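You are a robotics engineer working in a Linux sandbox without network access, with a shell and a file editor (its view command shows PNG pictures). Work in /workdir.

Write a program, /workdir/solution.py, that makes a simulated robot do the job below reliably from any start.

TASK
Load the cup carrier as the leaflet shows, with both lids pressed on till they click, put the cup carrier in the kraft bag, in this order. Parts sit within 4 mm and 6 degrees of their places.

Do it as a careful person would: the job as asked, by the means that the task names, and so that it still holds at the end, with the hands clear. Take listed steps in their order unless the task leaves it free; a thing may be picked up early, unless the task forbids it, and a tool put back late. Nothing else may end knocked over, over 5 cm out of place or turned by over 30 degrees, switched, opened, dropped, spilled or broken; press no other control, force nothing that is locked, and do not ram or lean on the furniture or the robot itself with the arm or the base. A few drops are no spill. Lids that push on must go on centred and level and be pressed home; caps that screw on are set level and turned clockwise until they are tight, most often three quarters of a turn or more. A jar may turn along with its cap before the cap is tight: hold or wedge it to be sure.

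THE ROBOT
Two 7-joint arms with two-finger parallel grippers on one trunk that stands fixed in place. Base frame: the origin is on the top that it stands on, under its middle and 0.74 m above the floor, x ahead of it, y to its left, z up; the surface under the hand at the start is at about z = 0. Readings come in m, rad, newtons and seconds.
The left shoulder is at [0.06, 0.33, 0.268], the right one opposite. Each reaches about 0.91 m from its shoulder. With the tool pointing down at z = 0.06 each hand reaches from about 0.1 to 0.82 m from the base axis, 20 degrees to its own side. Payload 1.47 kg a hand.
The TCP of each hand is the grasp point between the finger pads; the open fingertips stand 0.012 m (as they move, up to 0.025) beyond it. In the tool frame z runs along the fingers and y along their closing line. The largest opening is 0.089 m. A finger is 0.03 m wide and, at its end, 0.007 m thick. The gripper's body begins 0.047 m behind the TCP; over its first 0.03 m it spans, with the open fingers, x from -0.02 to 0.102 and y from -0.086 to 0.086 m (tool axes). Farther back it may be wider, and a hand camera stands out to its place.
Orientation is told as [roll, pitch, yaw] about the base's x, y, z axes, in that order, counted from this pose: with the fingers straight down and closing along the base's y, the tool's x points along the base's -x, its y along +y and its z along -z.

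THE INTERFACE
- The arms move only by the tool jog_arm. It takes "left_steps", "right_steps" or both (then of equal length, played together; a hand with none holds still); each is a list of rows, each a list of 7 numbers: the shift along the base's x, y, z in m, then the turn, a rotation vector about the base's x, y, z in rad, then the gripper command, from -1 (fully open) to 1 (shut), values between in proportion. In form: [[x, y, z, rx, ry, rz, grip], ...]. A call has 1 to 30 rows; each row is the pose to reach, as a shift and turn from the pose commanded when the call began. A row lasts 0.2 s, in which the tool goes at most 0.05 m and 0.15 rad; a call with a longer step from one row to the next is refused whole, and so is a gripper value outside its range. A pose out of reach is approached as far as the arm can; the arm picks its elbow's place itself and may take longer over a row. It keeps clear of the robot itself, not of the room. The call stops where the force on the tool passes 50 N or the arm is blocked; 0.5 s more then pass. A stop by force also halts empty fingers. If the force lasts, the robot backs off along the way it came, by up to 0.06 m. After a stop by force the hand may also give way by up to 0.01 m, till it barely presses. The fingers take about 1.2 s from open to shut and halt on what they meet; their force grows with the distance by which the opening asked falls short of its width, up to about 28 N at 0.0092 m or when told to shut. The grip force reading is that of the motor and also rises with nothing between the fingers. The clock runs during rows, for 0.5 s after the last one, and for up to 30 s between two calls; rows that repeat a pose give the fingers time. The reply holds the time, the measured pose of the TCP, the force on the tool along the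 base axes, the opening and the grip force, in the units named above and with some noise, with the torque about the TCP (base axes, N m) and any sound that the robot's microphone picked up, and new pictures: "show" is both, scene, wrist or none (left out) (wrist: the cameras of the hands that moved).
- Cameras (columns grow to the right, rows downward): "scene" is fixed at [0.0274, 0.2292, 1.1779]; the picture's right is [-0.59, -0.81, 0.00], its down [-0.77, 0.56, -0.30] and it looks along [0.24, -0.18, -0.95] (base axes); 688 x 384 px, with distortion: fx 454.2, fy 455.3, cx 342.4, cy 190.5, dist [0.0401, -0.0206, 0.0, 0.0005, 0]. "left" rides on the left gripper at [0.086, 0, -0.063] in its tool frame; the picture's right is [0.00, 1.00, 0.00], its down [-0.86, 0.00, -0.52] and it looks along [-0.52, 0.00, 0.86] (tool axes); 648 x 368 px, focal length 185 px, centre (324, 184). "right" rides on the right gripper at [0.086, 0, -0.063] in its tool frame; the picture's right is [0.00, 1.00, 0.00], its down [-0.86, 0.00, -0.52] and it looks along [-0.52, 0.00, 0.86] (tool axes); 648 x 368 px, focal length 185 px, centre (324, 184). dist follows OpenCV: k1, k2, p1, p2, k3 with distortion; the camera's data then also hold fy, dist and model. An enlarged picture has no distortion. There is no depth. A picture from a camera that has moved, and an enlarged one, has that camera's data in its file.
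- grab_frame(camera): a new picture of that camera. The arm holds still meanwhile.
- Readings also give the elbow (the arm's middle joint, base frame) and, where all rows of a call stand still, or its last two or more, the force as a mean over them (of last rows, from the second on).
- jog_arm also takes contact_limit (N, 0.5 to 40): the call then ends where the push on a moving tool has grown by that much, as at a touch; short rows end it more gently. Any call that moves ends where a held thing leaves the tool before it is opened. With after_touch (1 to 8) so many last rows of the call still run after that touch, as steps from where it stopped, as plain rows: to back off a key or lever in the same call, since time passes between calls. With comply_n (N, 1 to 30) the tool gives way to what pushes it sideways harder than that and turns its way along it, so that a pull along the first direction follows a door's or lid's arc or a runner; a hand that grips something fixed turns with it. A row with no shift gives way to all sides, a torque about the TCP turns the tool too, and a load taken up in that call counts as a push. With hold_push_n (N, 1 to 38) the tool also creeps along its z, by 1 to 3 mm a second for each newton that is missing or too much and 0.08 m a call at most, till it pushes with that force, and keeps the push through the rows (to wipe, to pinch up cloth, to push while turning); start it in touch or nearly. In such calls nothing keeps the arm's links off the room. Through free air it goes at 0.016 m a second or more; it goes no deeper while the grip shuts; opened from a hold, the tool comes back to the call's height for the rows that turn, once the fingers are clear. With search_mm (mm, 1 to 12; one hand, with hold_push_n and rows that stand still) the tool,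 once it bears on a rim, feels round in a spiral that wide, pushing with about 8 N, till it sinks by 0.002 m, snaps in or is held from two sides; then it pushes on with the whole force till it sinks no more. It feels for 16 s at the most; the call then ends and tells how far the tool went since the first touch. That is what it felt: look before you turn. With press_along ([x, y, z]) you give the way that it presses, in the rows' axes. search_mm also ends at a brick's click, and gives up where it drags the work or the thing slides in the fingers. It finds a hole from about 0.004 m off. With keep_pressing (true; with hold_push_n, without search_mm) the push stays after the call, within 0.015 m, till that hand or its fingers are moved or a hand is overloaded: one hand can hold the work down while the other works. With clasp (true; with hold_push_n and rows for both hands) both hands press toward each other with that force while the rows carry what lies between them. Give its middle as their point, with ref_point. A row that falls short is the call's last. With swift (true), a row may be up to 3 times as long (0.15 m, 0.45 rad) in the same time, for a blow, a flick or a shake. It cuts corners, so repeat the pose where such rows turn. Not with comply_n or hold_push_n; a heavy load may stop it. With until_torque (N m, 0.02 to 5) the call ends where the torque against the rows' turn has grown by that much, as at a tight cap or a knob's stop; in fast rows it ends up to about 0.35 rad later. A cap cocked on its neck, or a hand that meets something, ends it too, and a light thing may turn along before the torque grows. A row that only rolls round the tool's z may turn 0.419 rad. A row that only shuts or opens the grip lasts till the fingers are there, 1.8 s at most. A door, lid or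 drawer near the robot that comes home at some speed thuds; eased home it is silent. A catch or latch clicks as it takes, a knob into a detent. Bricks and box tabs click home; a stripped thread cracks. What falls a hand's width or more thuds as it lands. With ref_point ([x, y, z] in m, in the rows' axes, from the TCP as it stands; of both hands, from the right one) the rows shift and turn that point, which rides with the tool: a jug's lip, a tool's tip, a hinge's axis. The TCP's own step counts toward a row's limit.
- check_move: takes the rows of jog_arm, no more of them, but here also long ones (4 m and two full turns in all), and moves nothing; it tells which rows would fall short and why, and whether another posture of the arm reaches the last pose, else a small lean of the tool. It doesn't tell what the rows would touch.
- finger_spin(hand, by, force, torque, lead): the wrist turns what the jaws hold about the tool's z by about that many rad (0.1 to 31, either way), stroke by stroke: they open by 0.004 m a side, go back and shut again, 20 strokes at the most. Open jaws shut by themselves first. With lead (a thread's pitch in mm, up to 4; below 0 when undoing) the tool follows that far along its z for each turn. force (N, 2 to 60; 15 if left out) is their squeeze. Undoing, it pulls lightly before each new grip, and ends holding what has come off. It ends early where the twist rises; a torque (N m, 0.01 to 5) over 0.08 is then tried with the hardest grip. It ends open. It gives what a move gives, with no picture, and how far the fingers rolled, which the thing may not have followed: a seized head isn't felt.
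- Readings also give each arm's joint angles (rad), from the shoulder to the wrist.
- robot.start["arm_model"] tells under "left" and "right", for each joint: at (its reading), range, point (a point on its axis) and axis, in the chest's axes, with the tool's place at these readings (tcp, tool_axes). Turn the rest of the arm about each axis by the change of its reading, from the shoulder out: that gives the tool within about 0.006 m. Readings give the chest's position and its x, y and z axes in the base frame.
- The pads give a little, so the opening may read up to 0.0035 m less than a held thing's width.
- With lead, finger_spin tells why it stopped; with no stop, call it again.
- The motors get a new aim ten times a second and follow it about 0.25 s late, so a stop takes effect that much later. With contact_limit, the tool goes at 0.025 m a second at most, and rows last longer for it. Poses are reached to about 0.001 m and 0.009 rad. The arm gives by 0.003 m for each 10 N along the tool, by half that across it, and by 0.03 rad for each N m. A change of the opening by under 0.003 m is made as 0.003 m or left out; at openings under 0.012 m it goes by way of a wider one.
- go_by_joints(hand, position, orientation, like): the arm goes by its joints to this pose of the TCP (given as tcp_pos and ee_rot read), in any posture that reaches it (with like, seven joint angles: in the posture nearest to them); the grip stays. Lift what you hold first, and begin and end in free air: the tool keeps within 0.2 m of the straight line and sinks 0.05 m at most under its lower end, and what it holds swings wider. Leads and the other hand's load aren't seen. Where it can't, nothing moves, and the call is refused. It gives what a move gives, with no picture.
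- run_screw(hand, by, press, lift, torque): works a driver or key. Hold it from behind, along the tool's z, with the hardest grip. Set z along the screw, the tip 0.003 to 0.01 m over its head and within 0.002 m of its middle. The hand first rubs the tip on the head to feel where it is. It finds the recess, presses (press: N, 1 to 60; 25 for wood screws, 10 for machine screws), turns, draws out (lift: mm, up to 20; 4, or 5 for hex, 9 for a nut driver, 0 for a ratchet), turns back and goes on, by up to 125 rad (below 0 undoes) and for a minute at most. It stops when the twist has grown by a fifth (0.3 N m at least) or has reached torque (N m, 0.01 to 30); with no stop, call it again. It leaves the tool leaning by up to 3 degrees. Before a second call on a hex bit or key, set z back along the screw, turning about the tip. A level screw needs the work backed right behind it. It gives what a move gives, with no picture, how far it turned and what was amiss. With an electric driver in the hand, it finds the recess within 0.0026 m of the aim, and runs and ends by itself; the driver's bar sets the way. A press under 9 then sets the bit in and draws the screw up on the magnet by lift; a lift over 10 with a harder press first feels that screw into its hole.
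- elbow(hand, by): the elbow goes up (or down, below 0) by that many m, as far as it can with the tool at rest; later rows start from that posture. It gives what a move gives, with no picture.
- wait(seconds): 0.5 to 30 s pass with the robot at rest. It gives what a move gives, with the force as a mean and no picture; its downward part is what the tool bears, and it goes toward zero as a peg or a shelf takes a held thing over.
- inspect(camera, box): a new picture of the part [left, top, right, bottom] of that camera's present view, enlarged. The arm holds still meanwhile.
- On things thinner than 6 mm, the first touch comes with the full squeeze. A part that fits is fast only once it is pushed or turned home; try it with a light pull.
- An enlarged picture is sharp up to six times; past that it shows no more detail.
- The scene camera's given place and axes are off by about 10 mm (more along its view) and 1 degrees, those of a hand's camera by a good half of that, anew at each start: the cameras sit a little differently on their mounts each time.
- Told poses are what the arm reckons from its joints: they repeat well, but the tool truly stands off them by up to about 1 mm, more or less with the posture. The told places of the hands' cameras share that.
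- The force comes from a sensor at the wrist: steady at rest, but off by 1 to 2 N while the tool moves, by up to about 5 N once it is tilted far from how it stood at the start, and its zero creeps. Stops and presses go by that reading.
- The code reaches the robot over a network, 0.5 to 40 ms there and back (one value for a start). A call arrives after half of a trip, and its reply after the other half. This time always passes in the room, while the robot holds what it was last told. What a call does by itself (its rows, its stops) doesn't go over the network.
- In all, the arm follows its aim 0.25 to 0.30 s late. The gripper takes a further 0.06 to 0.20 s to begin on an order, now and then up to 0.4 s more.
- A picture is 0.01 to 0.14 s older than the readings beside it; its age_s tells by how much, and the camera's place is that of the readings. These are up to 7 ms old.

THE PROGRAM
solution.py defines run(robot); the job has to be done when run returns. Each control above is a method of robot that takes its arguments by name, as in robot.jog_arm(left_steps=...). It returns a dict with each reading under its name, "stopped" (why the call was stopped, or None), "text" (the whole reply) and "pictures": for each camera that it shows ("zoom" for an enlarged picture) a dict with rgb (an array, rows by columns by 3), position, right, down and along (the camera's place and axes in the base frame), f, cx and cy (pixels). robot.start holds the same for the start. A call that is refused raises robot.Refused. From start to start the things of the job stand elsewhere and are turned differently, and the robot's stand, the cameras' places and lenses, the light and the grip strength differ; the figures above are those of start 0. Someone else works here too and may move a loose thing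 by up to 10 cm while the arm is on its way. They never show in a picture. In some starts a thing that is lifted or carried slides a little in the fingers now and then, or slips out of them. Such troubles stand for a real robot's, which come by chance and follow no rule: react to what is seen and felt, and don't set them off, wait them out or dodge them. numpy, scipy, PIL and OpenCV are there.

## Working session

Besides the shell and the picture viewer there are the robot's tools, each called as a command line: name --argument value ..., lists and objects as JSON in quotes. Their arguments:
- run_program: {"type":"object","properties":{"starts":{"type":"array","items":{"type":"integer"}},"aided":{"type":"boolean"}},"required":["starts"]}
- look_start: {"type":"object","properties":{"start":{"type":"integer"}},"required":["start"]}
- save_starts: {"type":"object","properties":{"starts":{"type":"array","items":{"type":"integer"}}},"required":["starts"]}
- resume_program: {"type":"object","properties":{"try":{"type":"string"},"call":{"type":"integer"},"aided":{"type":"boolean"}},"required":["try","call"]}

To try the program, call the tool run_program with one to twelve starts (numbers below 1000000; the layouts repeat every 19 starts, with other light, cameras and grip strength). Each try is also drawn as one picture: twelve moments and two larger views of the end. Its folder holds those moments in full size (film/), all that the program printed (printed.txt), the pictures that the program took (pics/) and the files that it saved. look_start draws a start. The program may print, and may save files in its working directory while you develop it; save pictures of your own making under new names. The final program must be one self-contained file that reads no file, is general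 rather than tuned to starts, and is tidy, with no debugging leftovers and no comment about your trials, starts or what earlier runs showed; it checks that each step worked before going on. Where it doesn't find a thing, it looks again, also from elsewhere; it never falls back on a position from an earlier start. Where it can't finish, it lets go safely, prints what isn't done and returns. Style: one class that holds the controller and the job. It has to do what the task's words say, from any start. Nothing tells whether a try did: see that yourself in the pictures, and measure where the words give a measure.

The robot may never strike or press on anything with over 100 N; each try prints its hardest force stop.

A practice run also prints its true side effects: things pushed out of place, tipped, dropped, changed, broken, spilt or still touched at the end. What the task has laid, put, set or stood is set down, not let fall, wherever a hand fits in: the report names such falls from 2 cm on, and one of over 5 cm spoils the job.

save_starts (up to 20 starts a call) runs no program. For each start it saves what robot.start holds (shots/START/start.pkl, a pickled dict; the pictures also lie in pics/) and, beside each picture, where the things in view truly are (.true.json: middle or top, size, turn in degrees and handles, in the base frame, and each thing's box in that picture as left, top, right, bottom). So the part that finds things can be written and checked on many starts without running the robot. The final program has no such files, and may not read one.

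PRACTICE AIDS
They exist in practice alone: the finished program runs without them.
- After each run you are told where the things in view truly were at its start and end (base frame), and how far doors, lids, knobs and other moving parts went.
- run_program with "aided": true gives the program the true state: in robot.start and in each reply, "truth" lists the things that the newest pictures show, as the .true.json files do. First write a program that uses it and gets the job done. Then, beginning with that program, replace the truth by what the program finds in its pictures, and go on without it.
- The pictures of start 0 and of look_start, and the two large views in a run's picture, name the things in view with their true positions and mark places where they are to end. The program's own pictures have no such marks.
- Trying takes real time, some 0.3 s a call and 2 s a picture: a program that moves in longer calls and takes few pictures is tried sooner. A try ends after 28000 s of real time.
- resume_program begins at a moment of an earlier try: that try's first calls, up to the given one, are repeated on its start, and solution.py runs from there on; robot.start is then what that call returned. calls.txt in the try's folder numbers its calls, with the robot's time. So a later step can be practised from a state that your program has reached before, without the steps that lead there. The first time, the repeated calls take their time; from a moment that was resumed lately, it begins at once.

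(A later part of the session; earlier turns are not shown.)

```bash
cd /workdir; ls; ls src dev; wc -l src/*.py; cat build.sh; cat src/00_head.py src/10_things.py
```

```text
build.sh
cams.py
data
dev
ov.py
pics
runs
shots
solution.py
src
start0
dev:
b2.py
ba0.py
ba1.py
base.py
c1.py
d1.py
e1.py
e2.py
e3.py
e4.py
e5.py
e6.py
ed.py
errs.py
fake.py
g1.py
grid.py
kin.py
leaf.py
lidexp.py
lidexp2.py
m1.py
m2.py
m3.py
ovl.py
p1.py
par.sh
pl.py
resume.py
s1.py
sheet.py
show.py
sol.py
tilts.py
tr.sh
trace.py
x5r.npy

src:
00_head.py
10_things.py
12_edges.py
15_class.py
20_kin.py
30_motion.py
40_plan.py
50_see.py
60_find.py
70_job.py
  180 src/00_head.py
   79 src/10_things.py
  134 src/12_edges.py
   84 src/15_class.py
   97 src/20_kin.py
  134 src/30_motion.py
  129 src/40_plan.py
  202 src/50_see.py
  169 src/60_find.py
  238 src/70_job.py
 1446 total
#!/bin/sh
# usage: build.sh [extra files]  -> solution.py
cd /workdir; cat src/[0-9]*.py > dev/sol.py; cat dev/sol.py "$@" > solution.py
"""Load the cup carrier as the leaflet shows, then put it in the kraft bag.

The hand cameras are calibrated on the scene, every thing is found by its edges, and each part is
measured again before it is gripped, in the fingers and over its place. One arm works at a time
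while the other is parked behind the table. Lengths are in m, angles in rad, poses are 4 x 4
matrices, and the frame of a thing has its origin under the middle of its foot.
"""
import heapq
from collections import Counter
from itertools import combinations, islice, product
from types import SimpleNamespace

import cv2
import numpy as np
from scipy.ndimage import gaussian_filter1d, maximum_filter
from scipy.optimize import least_squares
from scipy.spatial import Delaunay
from scipy.spatial.distance import cdist
from scipy.spatial.transform import Rotation

X, Y, Z = np.eye(3)
DOWN = np.diag([-1.0, 1.0, -1.0, 1.0])
SIDE = {"left": 1, "right": -1}
OTHER = {"left": "right", "right": "left"}
OPEN = 0.089
RELEASE = 0.011
GIVE = 0.0006


# ---------------------------------------------------------------------------------- geometry

def pose(shift=(0, 0, 0), turn=(0, 0, 0)):
    """The pose made of a shift and a rotation vector."""
    matrix = np.eye(4)
    matrix[:3, :3] = Rotation.from_rotvec(np.array(turn, float)).as_matrix()
    matrix[:3, 3] = shift
    return matrix


def moved(frame, points):
    return points @ frame[:3, :3].T + frame[:3, 3]


def turn_between(start, end):
    """The rotation vector, in base axes, that takes one pose's axes to another's."""
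    return Rotation.from_matrix(end[..., :3, :3] @ np.swapaxes(start[..., :3, :3], -1, -2)).as_rotvec()


def lean(frame):
    return np.arccos(np.clip(frame[..., 2, 2], -1, 1))


def about(point, turn):
    """The turn about a point, as a pose."""
    return pose(point, turn) @ pose(-np.array(point))


def steadied(frame, pivot):
    """A frame with a slight lean taken out by a turn about one of its own points."""
    if lean(frame) > 0.15:
        return frame
    return pose(moved(frame, pivot), Z * np.arctan2(frame[1, 0] - frame[0, 1], frame[0, 0] + frame[1, 1])) @ pose(-pivot)


def unit(vectors):
    return vectors / np.maximum(np.linalg.norm(vectors, axis=-1, keepdims=True), 1e-12)


def block(x, y, z, corner=0.0):
    """A solid spanning these ranges, its upright edges rounded: (pose, half sizes, corner radius)."""
    spans = np.array([x, y, z], float)
    return pose(spans.mean(1)), np.abs(spans[:, 1] - spans[:, 0]) / 2, corner


def post(radius, low, high, x=0.0):
    return block((x - radius, x + radius), (-radius, radius), (low, high), radius)


def placed(frame, solids):
    return [(frame @ at, half, corner) for at, half, corner in solids]


def distance(points, solids):
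    """Signed distance from points to the nearest of the solids."""
    nearest = np.full(points.shape[:-1], 1.0)
    for at, half, corner in solids:
        x, y, z = np.moveaxis(np.abs((points - at[:3, 3]) @ at[:3, :3]) - half + [corner, corner, 0], -1, 0)
        side = np.hypot(np.maximum(x, 0), np.maximum(y, 0)) + np.minimum(np.maximum(x, y), 0) - corner
        gap = np.hypot(np.maximum(side, 0), np.maximum(z, 0)) + np.minimum(np.maximum(side, z), 0)
        nearest = np.minimum(nearest, gap)
    return nearest


def hidden(points, eye, solids, grown):
    """Which points the solids, grown by so much, hide from the eye."""
    result = np.zeros(len(points), bool)
    for at, half, corner in solids:
        start, half = (eye - at[:3, 3]) @ at[:3, :3], np.maximum(half + grown, 3e-4)
        ray = (points - eye) @ at[:3, :3] + 1e-12
        cuts = np.sort([(half - start) / ray, (-half - start) / ray], 0)
        enter, leave = np.maximum(cuts[0].max(1), 0), np.minimum(cuts[1].min(1), 1)
        if corner and abs(corner + grown - half[0]) < 1e-6:
            nearest = np.clip(-ray[:, :2] @ start[:2] / (ray[:, :2] ** 2).sum(1), enter, leave)
            leave[np.hypot(*(start + nearest[:, None] * ray)[:, :2].T) > half[0]] = -1
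        result |= enter < leave
    return result


def skin(solids, spacing):
    """Points spread over the surfaces of solids."""
    clouds = []
    for at, half, corner in solids:
        grid = np.stack(np.meshgrid(*[np.linspace(-h, h, int(2 * h / spacing) + 2) for h in half]), -1).reshape(-1, 3)
        grid = grid[(np.abs(grid) > half - 1e-9).any(1)]
        core = np.clip(grid[:, :2], corner - half[:2], half[:2] - corner)
        out = grid[:, :2] - core
        grid[:, :2] = core + unit(out) * np.minimum(np.linalg.norm(out, axis=1, keepdims=True), corner)
        clouds.append(moved(at, grid))
    return np.vstack(clouds)


def beads(start, end, radius):
    """Spheres (x, y, z, radius) that fill a capsule."""
    count = int(np.linalg.norm(np.subtract(end, start)) / (0.8 * radius)) + 2
    return np.c_[np.linspace(start, end, count), np.full(count, radius)]


# ---------------------------------------------------------------------------------- the robot's shape

# Capsules of the left arm with all joints at zero, from its shoulder: (joints before it, from, to, radius).
LINKS = (
    (0, (0, 0, -0.25), (0, 0, -0.11), 0.052),
    (0, (0, 0, -0.21), (0, 0, -0.2), 0.069),
    (0, (-0.05, 0, -0.245), (-0.09, 0, -0.245), 0.025),
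    (1, (0, 0, -0.11), (0, 0, 0), 0.049),
    (2, (0, -0.066, 0), (0, -0.066, 0.1), 0.05),
    (2, (0, -0.03, 0.1), (0, 0, 0.11), 0.048),
    (2, (0, 0, 0.14), (0, 0, 0.2), 0.047),
    (3, (0, 0, 0.23), (0.0525, -0.025, 0.293), 0.047),
    (4, (0.0525, 0.02, 0.293), (0.0525, 0.068, 0.293), 0.046),
    (4, (0.03, 0.068, 0.32), (-0.025, 0.06, 0.38), 0.044),
    (4, (-0.025, 0, 0.38), (-0.025, 0, 0.47), 0.041),
    (5, (-0.025, 0.02, 0.5), (-0.025, 0.065, 0.56), 0.036),
    (5, (-0.025, 0.065, 0.59), (-0.025, 0.06, 0.635), 0.04),
    (6, (-0.025, 0, 0.635), (-0.101, 0, 0.64), 0.044),
    (6, (-0.101, 0, 0.67), (-0.101, 0, 0.72), 0.04),
)
MAST = np.vstack([beads((0, 0, 0.1), (-0.19, 0, 0.77), 0.027), beads((-0.13, 0, 0.09), (0.04, 0, 0.09), 0.037),
                  beads((-0.01, 0, 0.02), (-0.01, 0, 0.04), 0.056), beads((-0.13, -0.04, 0.8), (-0.13, 0.04, 0.8), 0.07)])
HAND_BODY = [block((-0.026, 0.035), (-0.053, 0.053), (-0.083, -0.047), 0.012),
             block((-0.038, 0.038), (-0.053, 0.053), (-0.175, -0.083), 0.025),
             block((-0.058, -0.03), (-0.016, 0.016), (-0.125, -0.08)), post(0.039, -0.25, -0.175)]
HAND_CAMERA = [block((0.072, 0.112), (-0.017, 0.017), (-0.102, -0.06)),
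               block((0.035, 0.08), (-0.008, 0.008), (-0.13, -0.088))]
HAND_SKIN = skin(HAND_BODY + HAND_CAMERA, 0.012)


def fingertip(opening):
    """How far the fingertips stand beyond the TCP."""
    return np.sqrt(0.0547 ** 2 - (opening / 2 - 0.0095) ** 2) - 0.03


def fingers(opening):
    tip, pad = fingertip(opening), opening / 2
    steps = ((0.016, 0.007, tip, tip - 0.008), (0.016, 0.0145, tip - 0.008, tip - 0.046),
             (0.014, 0.028, tip - 0.046, tip - 0.058), (0.014, 0.052 - 0.09 * opening, tip - 0.058, -0.085))
    return [block((-wide, wide), (side * pad, side * (pad + thick)), (front, back))
            for side in (1, -1) for wide, thick, front, back in steps]


def hand_beads(opening):
    """A coarse cover of the hand by spheres, in the tool frame."""
    tip, pad = fingertip(opening), opening / 2
    parts = [beads((-0.04, 0, -0.1), (0.093, 0, -0.082), 0.024)]
    for side in (1, -1):
        parts += [beads((0.004, side * 0.02, -0.075), (0, side * 0.014, -0.14), 0.037),
                  beads((0, side * (pad + 0.004), tip - 0.014), (0, side * (pad + 0.006), tip - 0.045), 0.016),
                  beads((0, side * (pad + 0.018), tip - 0.06), (0, side * (pad + 0.03), -0.065), 0.017)]
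    return np.vstack(parts)

# ---------------------------------------------------------------------------------- the things

BOARD = pose((0, -0.0965, 0.0095), X * 1.005)
SOLIDS = {
    "vial": [post(0.011, 0, 0.07)],
    "napkin": [block((-0.025, 0.025), (-0.007, 0.007), (0, 0.09))],
    "cup": [post(0.024, 0, 0.04), post(0.027, 0.04, 0.085), post(0.03, 0.085, 0.115)],
    "lid": [post(0.0325, 0, 0.008), post(0.026, 0.008, 0.02)],
    "straw": [post(0.005, 0, 0.15)],
    "stand": [block((-0.095, 0.095), (-0.0275, 0.0275), (0, 0.04))],
    "carrier": [block((-0.097, 0.097), (-0.057, 0.057), (0, 0.05)), block((-0.003, 0.003), (-0.049, 0.021), (0.05, 0.177))],
    "bag": [block((side * 0.088, side * 0.095), (-0.137, 0.137), (0, 0.16)) for side in (1, -1)]
           + [block((-0.095, 0.095), (side * 0.128, side * 0.137), (0, 0.16)) for side in (1, -1)],
    "leaflet": placed(BOARD, [block((-0.21, 0.21), (0, 0.297), (-0.16, 0))]),
}
BAG_HANDLES = block((-0.095, 0.19), (-0.065, 0.065), (0.15, 0.27))
WALL = block((-2, 2), (0.08, 1), (-1, 2))
# Until the wall has been seen, the arms stay inside the nearest places where it could stand.
UNSEEN = [solid for side in (1, 0, -1) for solid in placed(pose((0.06, 0.33 * side, 0), Z * side * np.pi / 4),
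                                                           [block((0.31 if side else 0.62, 1), (-2, 2), (-1, 2))])]
TABLE = block((-2, 2), (-2, 2), (-1, 0))
SKINS = {kind: skin(solids, 0.02) for kind, solids in SOLIDS.items()}
BEADS = {"vial": beads(Z * 0.008, Z * 0.06, 0.013), "straw": beads(Z * 0.006, Z * 0.145, 0.008),
         "cup": beads(Z * 0.02, Z * 0.09, 0.032), "lid": beads(Z * 0.01, Z * 0.011, 0.033),
         "napkin": np.vstack([beads((x, 0, 0.01), (x, 0, 0.08), 0.016) for x in (-0.014, 0.014)]),
         "carrier": np.vstack([beads((-0.075, y, z), (0.075, y, z), 0.027) for y in (-0.034, 0.034) for z in (0.025, 0.075, 0.125)])}
ROUND = np.array([pose(turn=Z * yaw) for yaw in np.radians(np.arange(0, 360, 15))])
SPINS = dict.fromkeys(("napkin", "carrier"), ROUND[::12])


def holds(point, depth, width, spread, cost, turns=ROUND[:1], tilts=(0, 0.15, 0.3, 0.45, 0.6)):
    """Upright and leaning ways to pinch a thing at a point, the fingers ending so far below it."""
    ways = []
    for turn, tilt in product(turns, np.union1d(tilts, np.negative(tilts))):
        aside = np.clip(0.02 * tilt, -0.008, 0.008)
        bite = (depth - (0.016 - abs(aside)) * np.sin(abs(tilt))) / np.cos(tilt)
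        tool = pose(point) @ turn @ pose(turn=Y * tilt) @ DOWN @ pose((aside, 0, bite - fingertip(width)))
        ways.append(SimpleNamespace(tool=tool, point=np.array(point), width=width, spread=spread, cost=cost * abs(tilt)))
    return sorted(ways, key=lambda way: way.cost)


def side_holds(kind, heights, depth, width, spread, turn=ROUND[0]):
    """Ways to pinch a thing that lies on its side, so that the hand can stand it up."""
    turns = turn @ pose(turn=Y * np.pi / 2) @ ROUND[::12]
    ways = [way for height in heights for way in holds(Z * height, depth, width, spread, 0.2, turns, (0, 0.25, 0.5, 0.7, 0.9))
            if way.tool[2, 2] < 0.01 and distance(moved(way.tool, HAND_SKIN), SOLIDS[kind]).min() > 0.004]
    return sorted(ways, key=lambda way: way.cost)


HOLDS = {
    "vial": holds((0, 0, 0.061), 0.009, 0.022, 0.042, 0.5),
    "napkin": holds((0, 0, 0.083), 0.007, 0.05, 0.064, 0.9, ROUND[6:7], (0, 0.3, 0.6, 0.72, 0.84)),
    "cup": holds((0, 0, 0.107), 0.011, 0.059, 0.082, 1),
    "lid": holds((0, 0, 0.015), 0.0052, 0.052, 0.074, 1.3),
    "straw": holds((0, 0, 0.139), 0.009, 0.01, 0.044, 0.7),
    "carrier": holds((0, -0.014, 0.165), 0.011, 0.006, 0.022, 1, ROUND[6::12]),
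}
SIDE_HOLDS = {
    "vial": side_holds("vial", (0.055, 0.035), 0.009, 0.022, 0.038),
    "napkin": side_holds("napkin", (0.07, 0.045), 0.0058, 0.05, 0.064, ROUND[6]),
    "cup": side_holds("cup", (0.075,), 0.014, 0.055, 0.08),
    "straw": side_holds("straw", (0.125, 0.1, 0.07), 0.004, 0.01, 0.024),
}


def headroom(kind, frame):
    """How far a thing has to rise from this frame to pass over all others."""
    return (0.22 if kind == "lid" else 0.19) - moved(frame, SKINS[kind])[:, 2].min()


# The leaflet: the order of the parts and their seats in the carrier, the red cup's first.
ORDER = ("vial", "napkin", "cup", "lid", "straw", "carrier")
SEATS = {"vial": [(0.049, 0.036, 0.012), (-0.049, 0.036, 0.012)], "napkin": [(0, 0.036, 0.012)],
         "cup": [(-0.0515, -0.0175, 0.012), (0.0515, -0.0175, 0.012)], "straw": [(0.08, 0.036, 0.012), (-0.08, 0.036, 0.012)]}
APPROACH = {"vial": 0.046, "napkin": 0.046, "cup": 0.05, "lid": 0.03, "straw": 0.046, "carrier": 0.17}
STOCK = [("napkin", (0.05, 0, 0.005)), ("straw", (-0.025, 0, 0.005)), ("straw", (-0.075, 0, 0.005))]
COUNTS = {"leaflet": 1, "bag": 1, "carrier": 1, "stand": 1, "cup": 2, "lid": 2, "vial": 2}
SPOTS = {"right": [(0.3, -0.28), (0.26, -0.06), (0.3, -0.5), (0.42, -0.1), (0.1, -0.58)],
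         "left": [(0.26, 0.06), (0.3, 0.28), (0.25, 0.52), (0.08, 0.58), (0.42, 0.2)]}
```

```bash
cd /workdir; cat src/12_edges.py src/15_class.py src/20_kin.py src/30_motion.py
```

```text
# ---------------------------------------------------------------------------------- their edges

# An edge point has a place, a tangent, a direction in which its mix of colours (tone) rises, a
# direction from which it can be seen (none for the flank of a round body) and a weight for the
# opposite contrast, which an outline can have. Round things are drawn with their x toward the eye.
EDGE = np.dtype([(name, float, 3) for name in ("point", "tangent", "rise", "facing", "tone")] + [("flip", float)])
WHITE, KRAFT, AMBER = np.array([0, 0.4, 0.6]), np.array([0.4, 0.6, 0]), np.array([0, 1.5, -1.5])
RED = np.array([1, -1, 0])


def edge(point, tangent, rise, facing, tone, flip):
    edges = np.zeros(len(point), EDGE)
    for name, value in zip(EDGE.names, (point, tangent, rise, facing, tone, flip)):
        edges[name] = value
    return edges


def ring(radius, height, tone, centre=(0, 0), side=0, flip=0.0):
    """A level circle with more of the tone inside or above it: all of it, its near (1) or its far side (-1)."""
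    angles = np.linspace(-1.3, 1.3, int(8 + radius * 400)) if side else np.arange(0, 1, 1 / int(12 + radius * 800)) * 2 * np.pi
    out = np.c_[np.cos(angles), np.sin(angles), 0 * angles] * (side or 1)
    return edge(radius * out + (*centre, height), np.cross(Z, out), Z if side > 0 else -out, out if side > 0 else Z, tone, flip)


def ends(top, foot, height, top_tone, foot_tone):
    """What a round body with these radii shows of its two ends once it lies on its side."""
    upper, lower = ring(top, height, -top_tone, side=1, flip=0.4), ring(foot, 0, foot_tone, side=-1, flip=0.4)
    upper["facing"], lower["facing"] = unit(upper["facing"] - 2 * Z), -Z
    return np.concatenate([upper, lower])


def flanks(low, high, tone, flip=0.5):
    """Both outlines of a round body between two (radius, height) pairs."""
    radius, height = np.linspace(low, high, int(3 + (high[1] - low[1]) * 200))[1:-1].T
    slope = (high[0] - low[0]) / (high[1] - low[1])
    return np.concatenate([edge(np.c_[0 * radius, side * radius, height], (0, side * slope, 1), -side * Y, 0, tone, flip) for side in (1, -1)])


def line(start, end, rise, facing, tone, flip=0.0, trim=0.003):
    along = unit(np.subtract(end, start))
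    count = int(2 + 55 * np.linalg.norm(np.subtract(end, start)) ** 0.75)
    return edge(np.linspace(start + trim * along, end - trim * along, count), along, rise, facing, tone, flip)


def square(x, y, height, tone, centre=(0, 0), facing=(0, 1), flip=0.0, trim=0.003):
    """A level rectangle with more of the tone inside, seen from a mix of (outside, above)."""
    corners = np.array([(x, y, 0), (-x, y, 0), (-x, -y, 0), (x, -y, 0), (x, y, 0)]) + (*centre, height)
    return np.concatenate([line(start, end, -out, facing[0] * out + facing[1] * Z, tone, flip, trim)
                           for start, end, out in zip(corners, corners[1:], (Y, -X, -Y, X))])


def uprights(x, y, low, high, tone, centre=(0, 0), flip=0.5):
    """The upright edges of a thin slab that lies along x, as seen on each of its two faces."""
    return np.concatenate([line(np.add((end * x, face * y, low), (*centre, 0)), np.add((end * x, face * y, high), (*centre, 0)),
                                -end * X, face * Y, tone, flip) for end in (1, -1) for face in (1, -1)])


def turned(frame, edges):
    edges = edges.copy()
    edges["point"] = moved(frame, edges["point"])
    for name in ("tangent", "rise", "facing"):
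        edges[name] = edges[name] @ frame[:3, :3].T
    return edges


# The first list of each kind holds the edges that the search looks for, the second those that only sharpen the fit.
CURVES = {
    "vial": ([ring(0.0113, 0.069, WHITE, flip=0.4)],
             [ring(0.0113, 0.0557, WHITE - AMBER, side=1), flanks((0.0113, 0.056), (0.0113, 0.069), WHITE),
              flanks((0.0108, 0), (0.0108, 0.056), AMBER, 0.2), ring(0.0108, 0.0013, AMBER, side=1, flip=0.2),
              ends(0.0113, 0.0108, 0.069, WHITE, AMBER)]),
    "cup": ([ring(0.0303, 0.115, WHITE, flip=0.4), ring(0.0252, 0.115, -WHITE), ring(0.0224, 0.115, WHITE), ring(0.0079, 0.115, -WHITE)],
            [ring(0.0285, 0.102, WHITE, side=1), ring(0.0277, 0.0866, -WHITE, side=1), ring(0.0263, 0.0594, WHITE, side=1),
             flanks((0.0263, 0.06), (0.0277, 0.086), WHITE), flanks((0.0225, 0), (0.0256, 0.058), -WHITE),
             ends(0.0303, 0.0225, 0.115, WHITE, -WHITE)]),
    "lid": ([ring(0.0322, 0.0057, WHITE, flip=0.3), ring(0.0038, 0.015, -WHITE, flip=0.4)],
            [ring(0.0322, 0, WHITE, side=1, flip=0.5), ring(0.0249, 0.0197, WHITE, flip=0.5), ring(0.0208, 0.0197, -WHITE, flip=0.5)]),
    "straw": ([ring(0.0043, 0.15, WHITE, flip=0.4)],
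              [ring(0.005, 0.13, WHITE, side=1), ring(0.005, 0.1222, -WHITE, side=1), flanks((0.005, 0.13), (0.005, 0.15), WHITE),
               flanks((0.005, 0), (0.005, 0.122), WHITE), ring(0.0045, 0.001, WHITE, side=1, flip=0.4), ends(0.0045, 0.0045, 0.15, WHITE, WHITE)]),
    "napkin": ([square(0.025, 0.007, 0.0894, WHITE, flip=0.4, trim=0.002)],
               [square(0.025, 0.007, 0.0565, WHITE, facing=(1, 0)), square(0.025, 0.007, 0.0335, -WHITE, facing=(1, 0)),
                square(0.025, 0.007, 0, WHITE, facing=(1, 0), flip=0.4), uprights(0.025, 0.007, 0.056, 0.09, WHITE),
                uprights(0.025, 0.007, 0, 0.0335, WHITE)]),
    "stand": ([square(0.095, 0.0275, 0.0393, KRAFT, trim=0.008)], [square(0.095, 0.0275, 0.0005, AMBER, facing=(1, 0), trim=0.008)]),
    "carrier": ([square(0.097, 0.057, 0.0494, KRAFT), square(0.027, 0.009, 0.0494, -KRAFT, (0, 0.036))]
                + [ring(radius, 0.0494, -KRAFT, (side * x, y)) for side in (1, -1)
                   for x, y, radius in ((0.049, 0.036, 0.0119), (0.08, 0.036, 0.0061), (0.0515, -0.0175, 0.0265))],
                [ring(0.0335, 0.0504, -side * RED, (side * 0.0515, -0.0175)) for side in (1, -1)]
                + [line((x, -0.049, 0.177), (x, 0.021, 0.177), -np.sign(x) * X, Z, KRAFT, 0.4, 0.01) for x in (0.003, -0.003)]),
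    "bag": ([square(0.079, 0.118, 0.0005, AMBER / 2 + KRAFT / 2)], [square(0.0905, 0.132, 0.16, 3 * KRAFT, flip=1)]),
    "leaflet": ([turned(BOARD, square(0.21, 0.1485, 0, WHITE, (0, 0.1485), trim=0.006))], []),
}
EDGES = {kind: np.concatenate(first + second) for kind, (first, second) in CURVES.items()}


def facing_edges(kind, eye):
    """The edges of a thing that face an eye, both in its own frame."""
    edges, far = EDGES[kind].copy(), np.hypot(*eye[:2]) + 1e-9
    if kind in ("vial", "cup", "lid", "straw"):
        flank = ~edges["facing"].any(1)
        points, tangents = edges["point"][flank], edges["tangent"][flank]
        sine = (points[:, 1] + tangents[:, 1] * (eye[2] - points[:, 2])) / far
        edges["point"][flank, :2] = points[:, 1:2] * np.c_[sine, np.sqrt(np.maximum(1 - sine ** 2, 0))]
        edges["facing"][flank] = (np.abs(sine) < 0.8)[:, None] * unit(X + Z * eye[2] / far)
        edges = turned(pose(turn=Z * np.arctan2(eye[1], eye[0])), edges)
    sight = unit(eye - edges["point"])
    return edges[((sight * edges["facing"]).sum(1) > 0.1) & (np.abs((sight * edges["tangent"]).sum(1)) < 0.97)]


def rests(kind, leans, heights=(0,)):
    """Frames of a thing that leans so much, its middle over the origin and its lowest point at one of the heights."""
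    frames = []
    for angle, height in product(leans, heights):
        points = moved(pose(turn=X * angle), EDGES[kind]["point"])
        frames.append(pose((0, -(points[:, 1].min() + points[:, 1].max()) / 2, height - points[:, 2].min()), X * angle))
    return frames


# How a thing that has fallen may have come to rest, other than standing on the table: (flat, propped up).
SHELVES = (0.04, 0.05)
FALLEN = {kind: (rests(kind, [np.pi / 2], (0, *SHELVES)) + [pose(Z * height) for height in SHELVES],
                 rests(kind, (0.4, 0.7, 1, 1.3, 1.85, 2.15))) for kind in ("vial", "napkin", "straw")}
FALLEN["cup"] = rests("cup", [1.503]), rests("cup", (0.6, 0.9, 1.2))
FALLEN["lid"] = [pose(Z * height) for height in SHELVES], rests("lid", (0.3, 0.6))

# How freely a fit may shift a thing along x, y and z and turn it about them; in the fingers, those of the tool.
STANDING = np.array([0.005, 0.005, 1e-6, 1e-6, 1e-6, 0.05])
NEARBY = np.array([0.005, 0.005, 0.002, 1e-6, 1e-6, 0.05])
SEATED = np.array([0.002, 0.002, 0.001, 0.025, 0.025, 0.01])
PROPPED = np.array([0.005, 0.005, 0.005, 0.1, 0.1, 0.05])
GRIPPED = np.array([0.0015, 0.00015, 0.0015, 0.002, 0.03, 0.002])
SURE = 0.3
class Thing:
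    """Something on the table, or seated in another thing, its base."""

    def __init__(self, kind, place, base=None, colour=None):
        self.kind, self.place, self.base, self.colour = kind, place, base, colour

    @property
    def frame(self):
        return self.base.frame @ self.place if self.base else self.place

    @frame.setter
    def frame(self, frame):
        self.place = np.linalg.inv(self.base.frame) @ frame if self.base else frame

    @property
    def socketed(self):
        """Whether it sits in a hole or on a rim, where it can lean a little."""
        return bool(self.base) and self.kind != "carrier"

    def rests_on(self, other):
        """Whether it is the other thing or goes along with it."""
        return self is other or bool(self.base and self.base.rests_on(other))


class View:
    """A picture from a hand's camera, with the hand as it stood."""

    def __init__(self, hand, picture, tool, opening):
        self.hand, self.tool, self.fingers = hand, tool, placed(tool, fingers(opening))
        axes = np.transpose([picture[name] for name in ("right", "down", "along")])
        self.told = pose(picture["position"], Rotation.from_matrix(axes).as_rotvec())
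        self.focal, self.centre = picture["f"], np.array([picture["cx"], picture["cy"]]) - 0.5
        self.rgb = picture["rgb"]
        self.size = np.array(self.rgb.shape[1::-1])
        self.features = None


class Missing(Exception):
    """The things given are not seen where they were."""


class Unfinished(Exception):
    """The job cannot go on."""


class Packer:
    """Drives the two arms and does the job with them."""

    def __init__(self, robot):
        self.robot, self.reply = robot, robot.start
        self.arms = {hand: self.build_arm(hand) for hand in SIDE}
        for hand, arm in self.arms.items():
            arm.stops = np.array([self.folded(hand, bearing, *spot) for bearing in np.arange(-1.6, 2.9, 0.4)
                                  for spot in ((0.15, 0.58), (0.3, 0.45), (0.48, 0.45))])
            arm.other = self.folded(OTHER[hand], 2.8, 0.35, 0.5)
        self.working = "left"
        self.opening = dict.fromkeys(SIDE, OPEN)
        self.mounts = {hand: np.zeros(6) for hand in SIDE}
        self.things = []
        self.held = self.way = None
        self.hover = 0.3
        self.ground = None
        self.clicked = False
        self.vouched, self.failures = [], []

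    # ------------------------------------------------------------------------------ readings

    def call(self, control, **arguments):
        self.reply = getattr(self.robot, control)(**arguments)
        self.clicked |= "snap" in self.reply["text"]

    def all(self, kind):
        return [thing for thing in self.things if thing.kind == kind]

    def holds(self, kind):
        return bool(self.held) and self.held.kind == kind

    def joints(self, hand):
        return np.array(self.reply[hand + "_joint angles"])

    def tool(self, hand):
        turn = Rotation.from_euler("xyz", self.reply[hand + "_ee_rot"]).as_rotvec()
        return pose(self.reply[hand + "_tcp_pos"], turn) @ DOWN


    # ------------------------------------------------------------------------------ kinematics

    def build_arm(self, hand):
        """The arm's joints, tool and cover of spheres with all joints at zero, in the base frame."""
        model = self.robot.start["arm_model"][hand]
        chest = pose(self.reply["chest position"])
        chest[:3, :3] = np.transpose(self.reply["chest axes"])
        tool = pose(model["tcp"])
        tool[:3, :3] = Rotation.from_matrix(np.transpose(model["tool_axes"])).as_matrix()
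        low, high = np.transpose(model["range"])
        arm = SimpleNamespace(points=moved(chest, np.array(model["point"])), tool=chest @ tool, low=low, high=high,
                              axes=unit(np.array(model["axis"]) @ chest[:3, :3].T))
        frames = self.link_frames(arm, -np.array([model["at"]]))[0]
        arm.points = np.array([moved(frame, point) for frame, point in zip(frames, arm.points)])
        arm.axes = np.einsum("nij,nj->ni", frames[:7, :3, :3], arm.axes)
        arm.tool = frames[7] @ arm.tool
        arm.shoulder = arm.points[1]
        covers = [beads(start, end, radius) for _, start, end, radius in LINKS]
        arm.beads = np.vstack(covers) * [1, SIDE[hand], 1, 1] + np.r_[arm.shoulder, 0]
        arm.links = np.repeat([link[0] for link in LINKS], [len(cover) for cover in covers])
        return arm

    @staticmethod
    def link_frames(arm, postures):
        """For each posture, how the base and the seven links have moved from the zero posture."""
        frames = [np.tile(np.eye(4), (len(postures), 1, 1))]
        for point, axis, angles in zip(arm.points, arm.axes, postures.T):
            cross = np.cross(np.eye(3), axis)
            joint = frames[0].copy()
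            joint[:, :3, :3] += np.sin(angles)[:, None, None] * cross + (1 - np.cos(angles))[:, None, None] * (cross @ cross)
            joint[:, :3, 3] = point - joint[:, :3, :3] @ point
            frames.append(frames[-1] @ joint)
        return np.stack(frames, 1)

    def tool_at(self, hand, postures):
        return self.link_frames(self.arms[hand], np.atleast_2d(postures))[:, 7] @ self.arms[hand].tool

    def solve(self, hand, tools, seeds, rounds=45):
        """Postures near the seeds that reach the tool poses, and which of them do."""
        arm, postures = self.arms[hand], np.array(seeds, float)
        for _ in range(rounds):
            frames = self.link_frames(arm, postures)
            reached = frames[:, 7] @ arm.tool
            axes = np.einsum("nkij,kj->nki", frames[:, :7, :3, :3], arm.axes)
            points = np.einsum("nkij,kj->nki", frames[:, :7, :3, :3], arm.points) + frames[:, :7, :3, 3]
            error = np.c_[tools[..., :3, 3] - reached[:, :3, 3], 0.3 * turn_between(reached, tools)]
            effect = np.concatenate([np.cross(axes, reached[:, None, :3, 3] - points), 0.3 * axes], 2)
            normal = np.swapaxes(effect, 1, 2) @ effect + 1e-4 * np.eye(6)
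            step = (effect @ np.linalg.solve(normal, error[..., None]))[..., 0]
            step /= np.maximum(1, np.abs(step).max(1, keepdims=True) / 0.3)
            postures = np.clip(postures + step, arm.low + 0.05, arm.high - 0.05)
        return postures, np.linalg.norm(error, axis=1) < 5e-4

    def plain_posture(self, hand, tool):
        """The elbow-up posture for a tool pose, or None."""
        offset = tool[:3, 3] - self.arms[hand].shoulder
        bearing = -SIDE[hand] * np.arctan2(offset[1], offset[0])
        postures, good = self.solve(hand, tool, [[bearing, 0, 0, 1.6, 0, 1.6, roll] for roll in (-2, 0, 2)])
        return min(postures[good], key=lambda q: abs(q[2]) + abs(q[4]), default=None)

    def folded(self, hand, bearing, reach, height, roll=0.0):
        """A posture with the tool upright, so far from the shoulder on a bearing counted outward."""
        arm = self.arms[hand]
        tool = pose(arm.shoulder * [1, 1, 0] + [reach, 0, height], Z * np.pi) @ DOWN
        posture = self.solve(hand, tool, [[0, 0, 0, 1.6, 0, 1.6, 0]])[0][0]
        return posture + [-bearing, 0, 0, 0, 0, 0, roll]

    # ------------------------------------------------------------------------------ clearance

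    def spheres(self, hand, postures, opening, load=None):
        """Centres for each posture, radii and link numbers of the spheres that cover an arm and its load."""
        arm = self.arms[hand]
        extra = hand_beads(opening) if load is None else np.vstack([hand_beads(opening), load])
        cover = np.vstack([arm.beads, np.c_[moved(arm.tool, extra[:, :3]), extra[:, 3]]])
        links = np.r_[arm.links, np.full(len(extra), 7)]
        frames = self.link_frames(arm, np.atleast_2d(postures))
        centres = np.concatenate([cover[links == k, :3] @ np.swapaxes(frames[:, k, :3, :3], 1, 2) + frames[:, k, None, :3, 3]
                                  for k in range(8)], 1)
        return centres, cover[:, 3], links

    def robot_gap(self, hand, postures, opening, load=None, other=None):
        """For each posture, the least gap between the arm and the rest of the robot."""
        centres, radii, links = self.spheres(hand, postures, opening, load)
        far, far_radii, _ = self.spheres(OTHER[hand], self.joints(OTHER[hand]) if other is None else other, OPEN)
        fixed = np.vstack([MAST, np.c_[far[0], far_radii]])
        moving = links > 1
        apart = links[moving, None] - links >= np.where(links[moving, None] == 7, 3, 4)
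        reach = radii[moving, None] + np.r_[np.where(links < 5, radii, -1), fixed[:, 3]]
        reach[:, :len(links)][~apart] = -1
        return np.array([(cdist(own[moving], np.vstack([own, fixed[:, :3]])) - reach).min() for own in centres])

    def room_gap(self, hand, postures, opening, solids, load=None, first_link=3, last_link=7):
        """For each posture, the least gap between these links of the arm and the solids."""
        centres, radii, links = self.spheres(hand, postures, opening, load)
        chosen = (links >= first_link) & (links <= last_link)
        return (distance(centres[:, chosen], solids) - radii[chosen]).min(1)

    def obstacles(self, moving=None):
        """The solids of all known things but the one that moves, with the wall behind the leaflet."""
        bagging = moving and (moving.kind == "carrier" or any(map(moving.rests_on, self.all("bag"))))
        extra = {"leaflet": [WALL], "bag": [] if bagging else [BAG_HANDLES]}
        return [solid for thing in self.things if not thing.rests_on(moving)
                for solid in placed(thing.frame, SOLIDS[thing.kind] + extra.get(thing.kind, []))] + ([] if self.all("leaflet") else UNSEEN)

    @staticmethod
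    def load_beads(thing, way):
        """Spheres, in the tool frame, round a thing that is held this way."""
        return np.c_[moved(np.linalg.inv(way.tool), BEADS[thing.kind][:, :3]), BEADS[thing.kind][:, 3]]

    def transit_gap(self, hand, postures):
        """For each posture, how much room is left beyond what a move through free air needs."""
        held, opening = self.held, self.opening[hand]
        load = self.load_beads(held, self.way) if held else None
        low = block((-2, 2), (-2, 2), (-1, 0.165 if self.all("bag") else 0.275))
        gap = np.min([self.robot_gap(hand, postures, opening, load) - 0.02,
                      self.room_gap(hand, postures, opening, self.obstacles(held) + [TABLE], load) - 0.02,
                      self.room_gap(hand, postures, opening, [low], load, first_link=7)], 0)
        if held and held.kind in ("cup", "carrier"):
            leans = lean(self.tool_at(hand, postures) @ np.linalg.inv(self.way.tool))
            gap = np.minimum(gap, 0.1 * (0.12 + 2 * lean(self.way.tool @ DOWN) - leans))
        return gap

    # ------------------------------------------------------------------------------ motion

    def jog(self, hand, changes, **options):
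        rows = [[*map(float, change), 1 - 2 * self.opening[hand] / OPEN] for change in changes]
        self.call("jog_arm", **{hand + "_steps": rows}, **options)

    def glide(self, hand, target, step, **options):
        """Move the tool along a straight line; tells whether it got there."""
        start = self.tool(hand)
        change = np.r_[target[:3, 3] - start[:3, 3], turn_between(start, target)]
        count = int(min(max(np.linalg.norm(change[:3]) / step, np.linalg.norm(change[3:]) / 0.05), 29)) + 1
        self.jog(hand, np.linspace(0, change, count + 1)[1:], **options)
        return not self.reply["stopped"] and np.linalg.norm(self.tool(hand)[:3, 3] - target[:3, 3]) < 0.003

    def reach(self, hand, target):
        """Move the tool slowly, stopping at a touch; tells whether it got to the target."""
        self.glide(hand, target, 0.005, contact_limit=4)
        return np.linalg.norm(self.tool(hand)[:3, 3] - target[:3, 3]) < 0.003

    def grip(self, hand, opening):
        """Drive the fingers to an opening; gives the opening that they reach."""
        self.opening[hand] = opening
        self.jog(hand, np.zeros((2, 6)))
        return self.reply[hand + "_grip_width"]

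    def swing(self, hand, posture):
        """Turn the joints evenly toward a posture, as far as the tool stays near a straight line."""
        for share in (1, 0.5, 0.3, 0.15):
            postures = self.joints(hand) + np.outer(np.linspace(0, share, 12), posture - self.joints(hand))
            tools = self.tool_at(hand, postures)
            points = tools[:, :3, 3]
            stray = cdist(points, np.linspace(points[0], points[-1], 12)).min(1).max()
            if stray < 0.15 and points[:, 2].min() > points[[0, -1], 2].min() - 0.035:
                break
        angles = Rotation.from_matrix((tools[-1] @ DOWN)[:3, :3]).as_euler("xyz")
        try:
            self.call("go_by_joints", hand=hand, position=points[-1].tolist(), orientation=angles.tolist(), like=postures[-1].tolist())
        except self.robot.Refused:
            return self.carry(hand, posture) if np.abs(posture - self.joints(hand)).max() < 1 else 0
        return share if not self.reply["stopped"] and np.abs(self.joints(hand) - postures[-1]).max() < 0.7 else 0

    def carry(self, hand, posture):
        """Lead the tool gently along the way toward a posture; the carrier is kept level, so that nothing in it tips."""
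        joints, start = self.joints(hand), self.tool(hand)
        for share in (1, 0.5, 0.3, 0.15):
            ease = share * (1 - np.cos(np.linspace(0, np.pi, 31))) / 2
            tools = self.tool_at(hand, joints + np.outer(ease, posture - joints))
            if self.holds("carrier"):
                tools = np.array([steadied(tool @ np.linalg.inv(self.way.tool), self.way.point) @ self.way.tool for tool in tools])
            if max(np.linalg.norm(np.diff(tools[:, :3, 3], axis=0), axis=1).max() / 0.025,
                   np.linalg.norm(turn_between(tools[:-1], tools[1:]), axis=1).max() / 0.09) < 1:
                break
        self.jog(hand, np.c_[tools[1:, :3, 3] - tools[0, :3, 3], turn_between(start, tools[1:])])
        return share if np.linalg.norm(self.tool(hand)[:3, 3] - tools[-1, :3, 3]) < 0.01 else 0

    def route(self, hand, goal, barred=()):
        """The postures of the shortest free way to a goal posture, or None."""
        start = self.joints(hand)
        ends = np.array([start, goal])
        lifted, good = self.solve(hand, pose(Z * 0.12) @ self.tool_at(hand, ends), ends)
        stops = [self.arms[hand].stops + np.r_[np.zeros(6), roll] for roll in ends[:, 6]]
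        nodes = np.vstack([ends, lifted[good], *stops])
        need = np.minimum(self.transit_gap(hand, ends) - 0.003, 0)
        queue, done = [(0.0, 0.0, [0])], set()
        while queue:
            _, length, path = heapq.heappop(queue)
            if path[-1] in done:
                continue
            if len(path) > 1:
                leg = nodes[path[-2:]]
                between = np.linspace(*leg, int(np.abs(leg[1] - leg[0]).max() / 0.1) + 2)
                least = min(need[0] * (path[-2] == 0), need[1] * (path[-1] == 1))
                if any(np.abs(leg[1] - other).max() < 0.01 for other in barred if len(path) == 2) or any(
                        self.transit_gap(hand, between[k::4]).min() < least for k in range(min(4, len(between)))):
                    continue
            if path[-1] == 1:
                return nodes[path[1:]]
            done.add(path[-1])
            ahead = length + 0.4 + np.linalg.norm(nodes - nodes[path[-1]], axis=1)
            for node in set(range(len(nodes))) - done if len(path) < 5 else {1}:
                heapq.heappush(queue, (ahead[node] + np.linalg.norm(nodes[node] - goal), ahead[node], path + [node]))
        return None

    def travel(self, hand, goal):
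        """Take an arm through free air to a posture; tells whether it got there."""
        barred = []
        for _ in range(16):
            way = self.route(hand, goal, barred)
            if way is None:
                break
            share = (self.carry if self.holds("carrier") else self.swing)(hand, way[0])
            if self.held:
                self.check_grip()
            if share == 1 and len(way) == 1:
                return True
            if share == 0:
                barred.append(way[0])
        return False

    def park(self, hand):
        """Swing an arm behind the table, out of the other's way; tells whether it is there."""
        posture = self.folded(hand, 2.8, 0.35, 0.5, self.joints(hand)[6])
        return np.abs(posture - self.joints(hand)).max() < 0.3 or self.travel(hand, posture)

    def use(self, hand):
        if not self.park(OTHER[hand]):
            raise Unfinished(f"the {OTHER[hand]} arm finds no way to its resting place")
        self.working = hand
```

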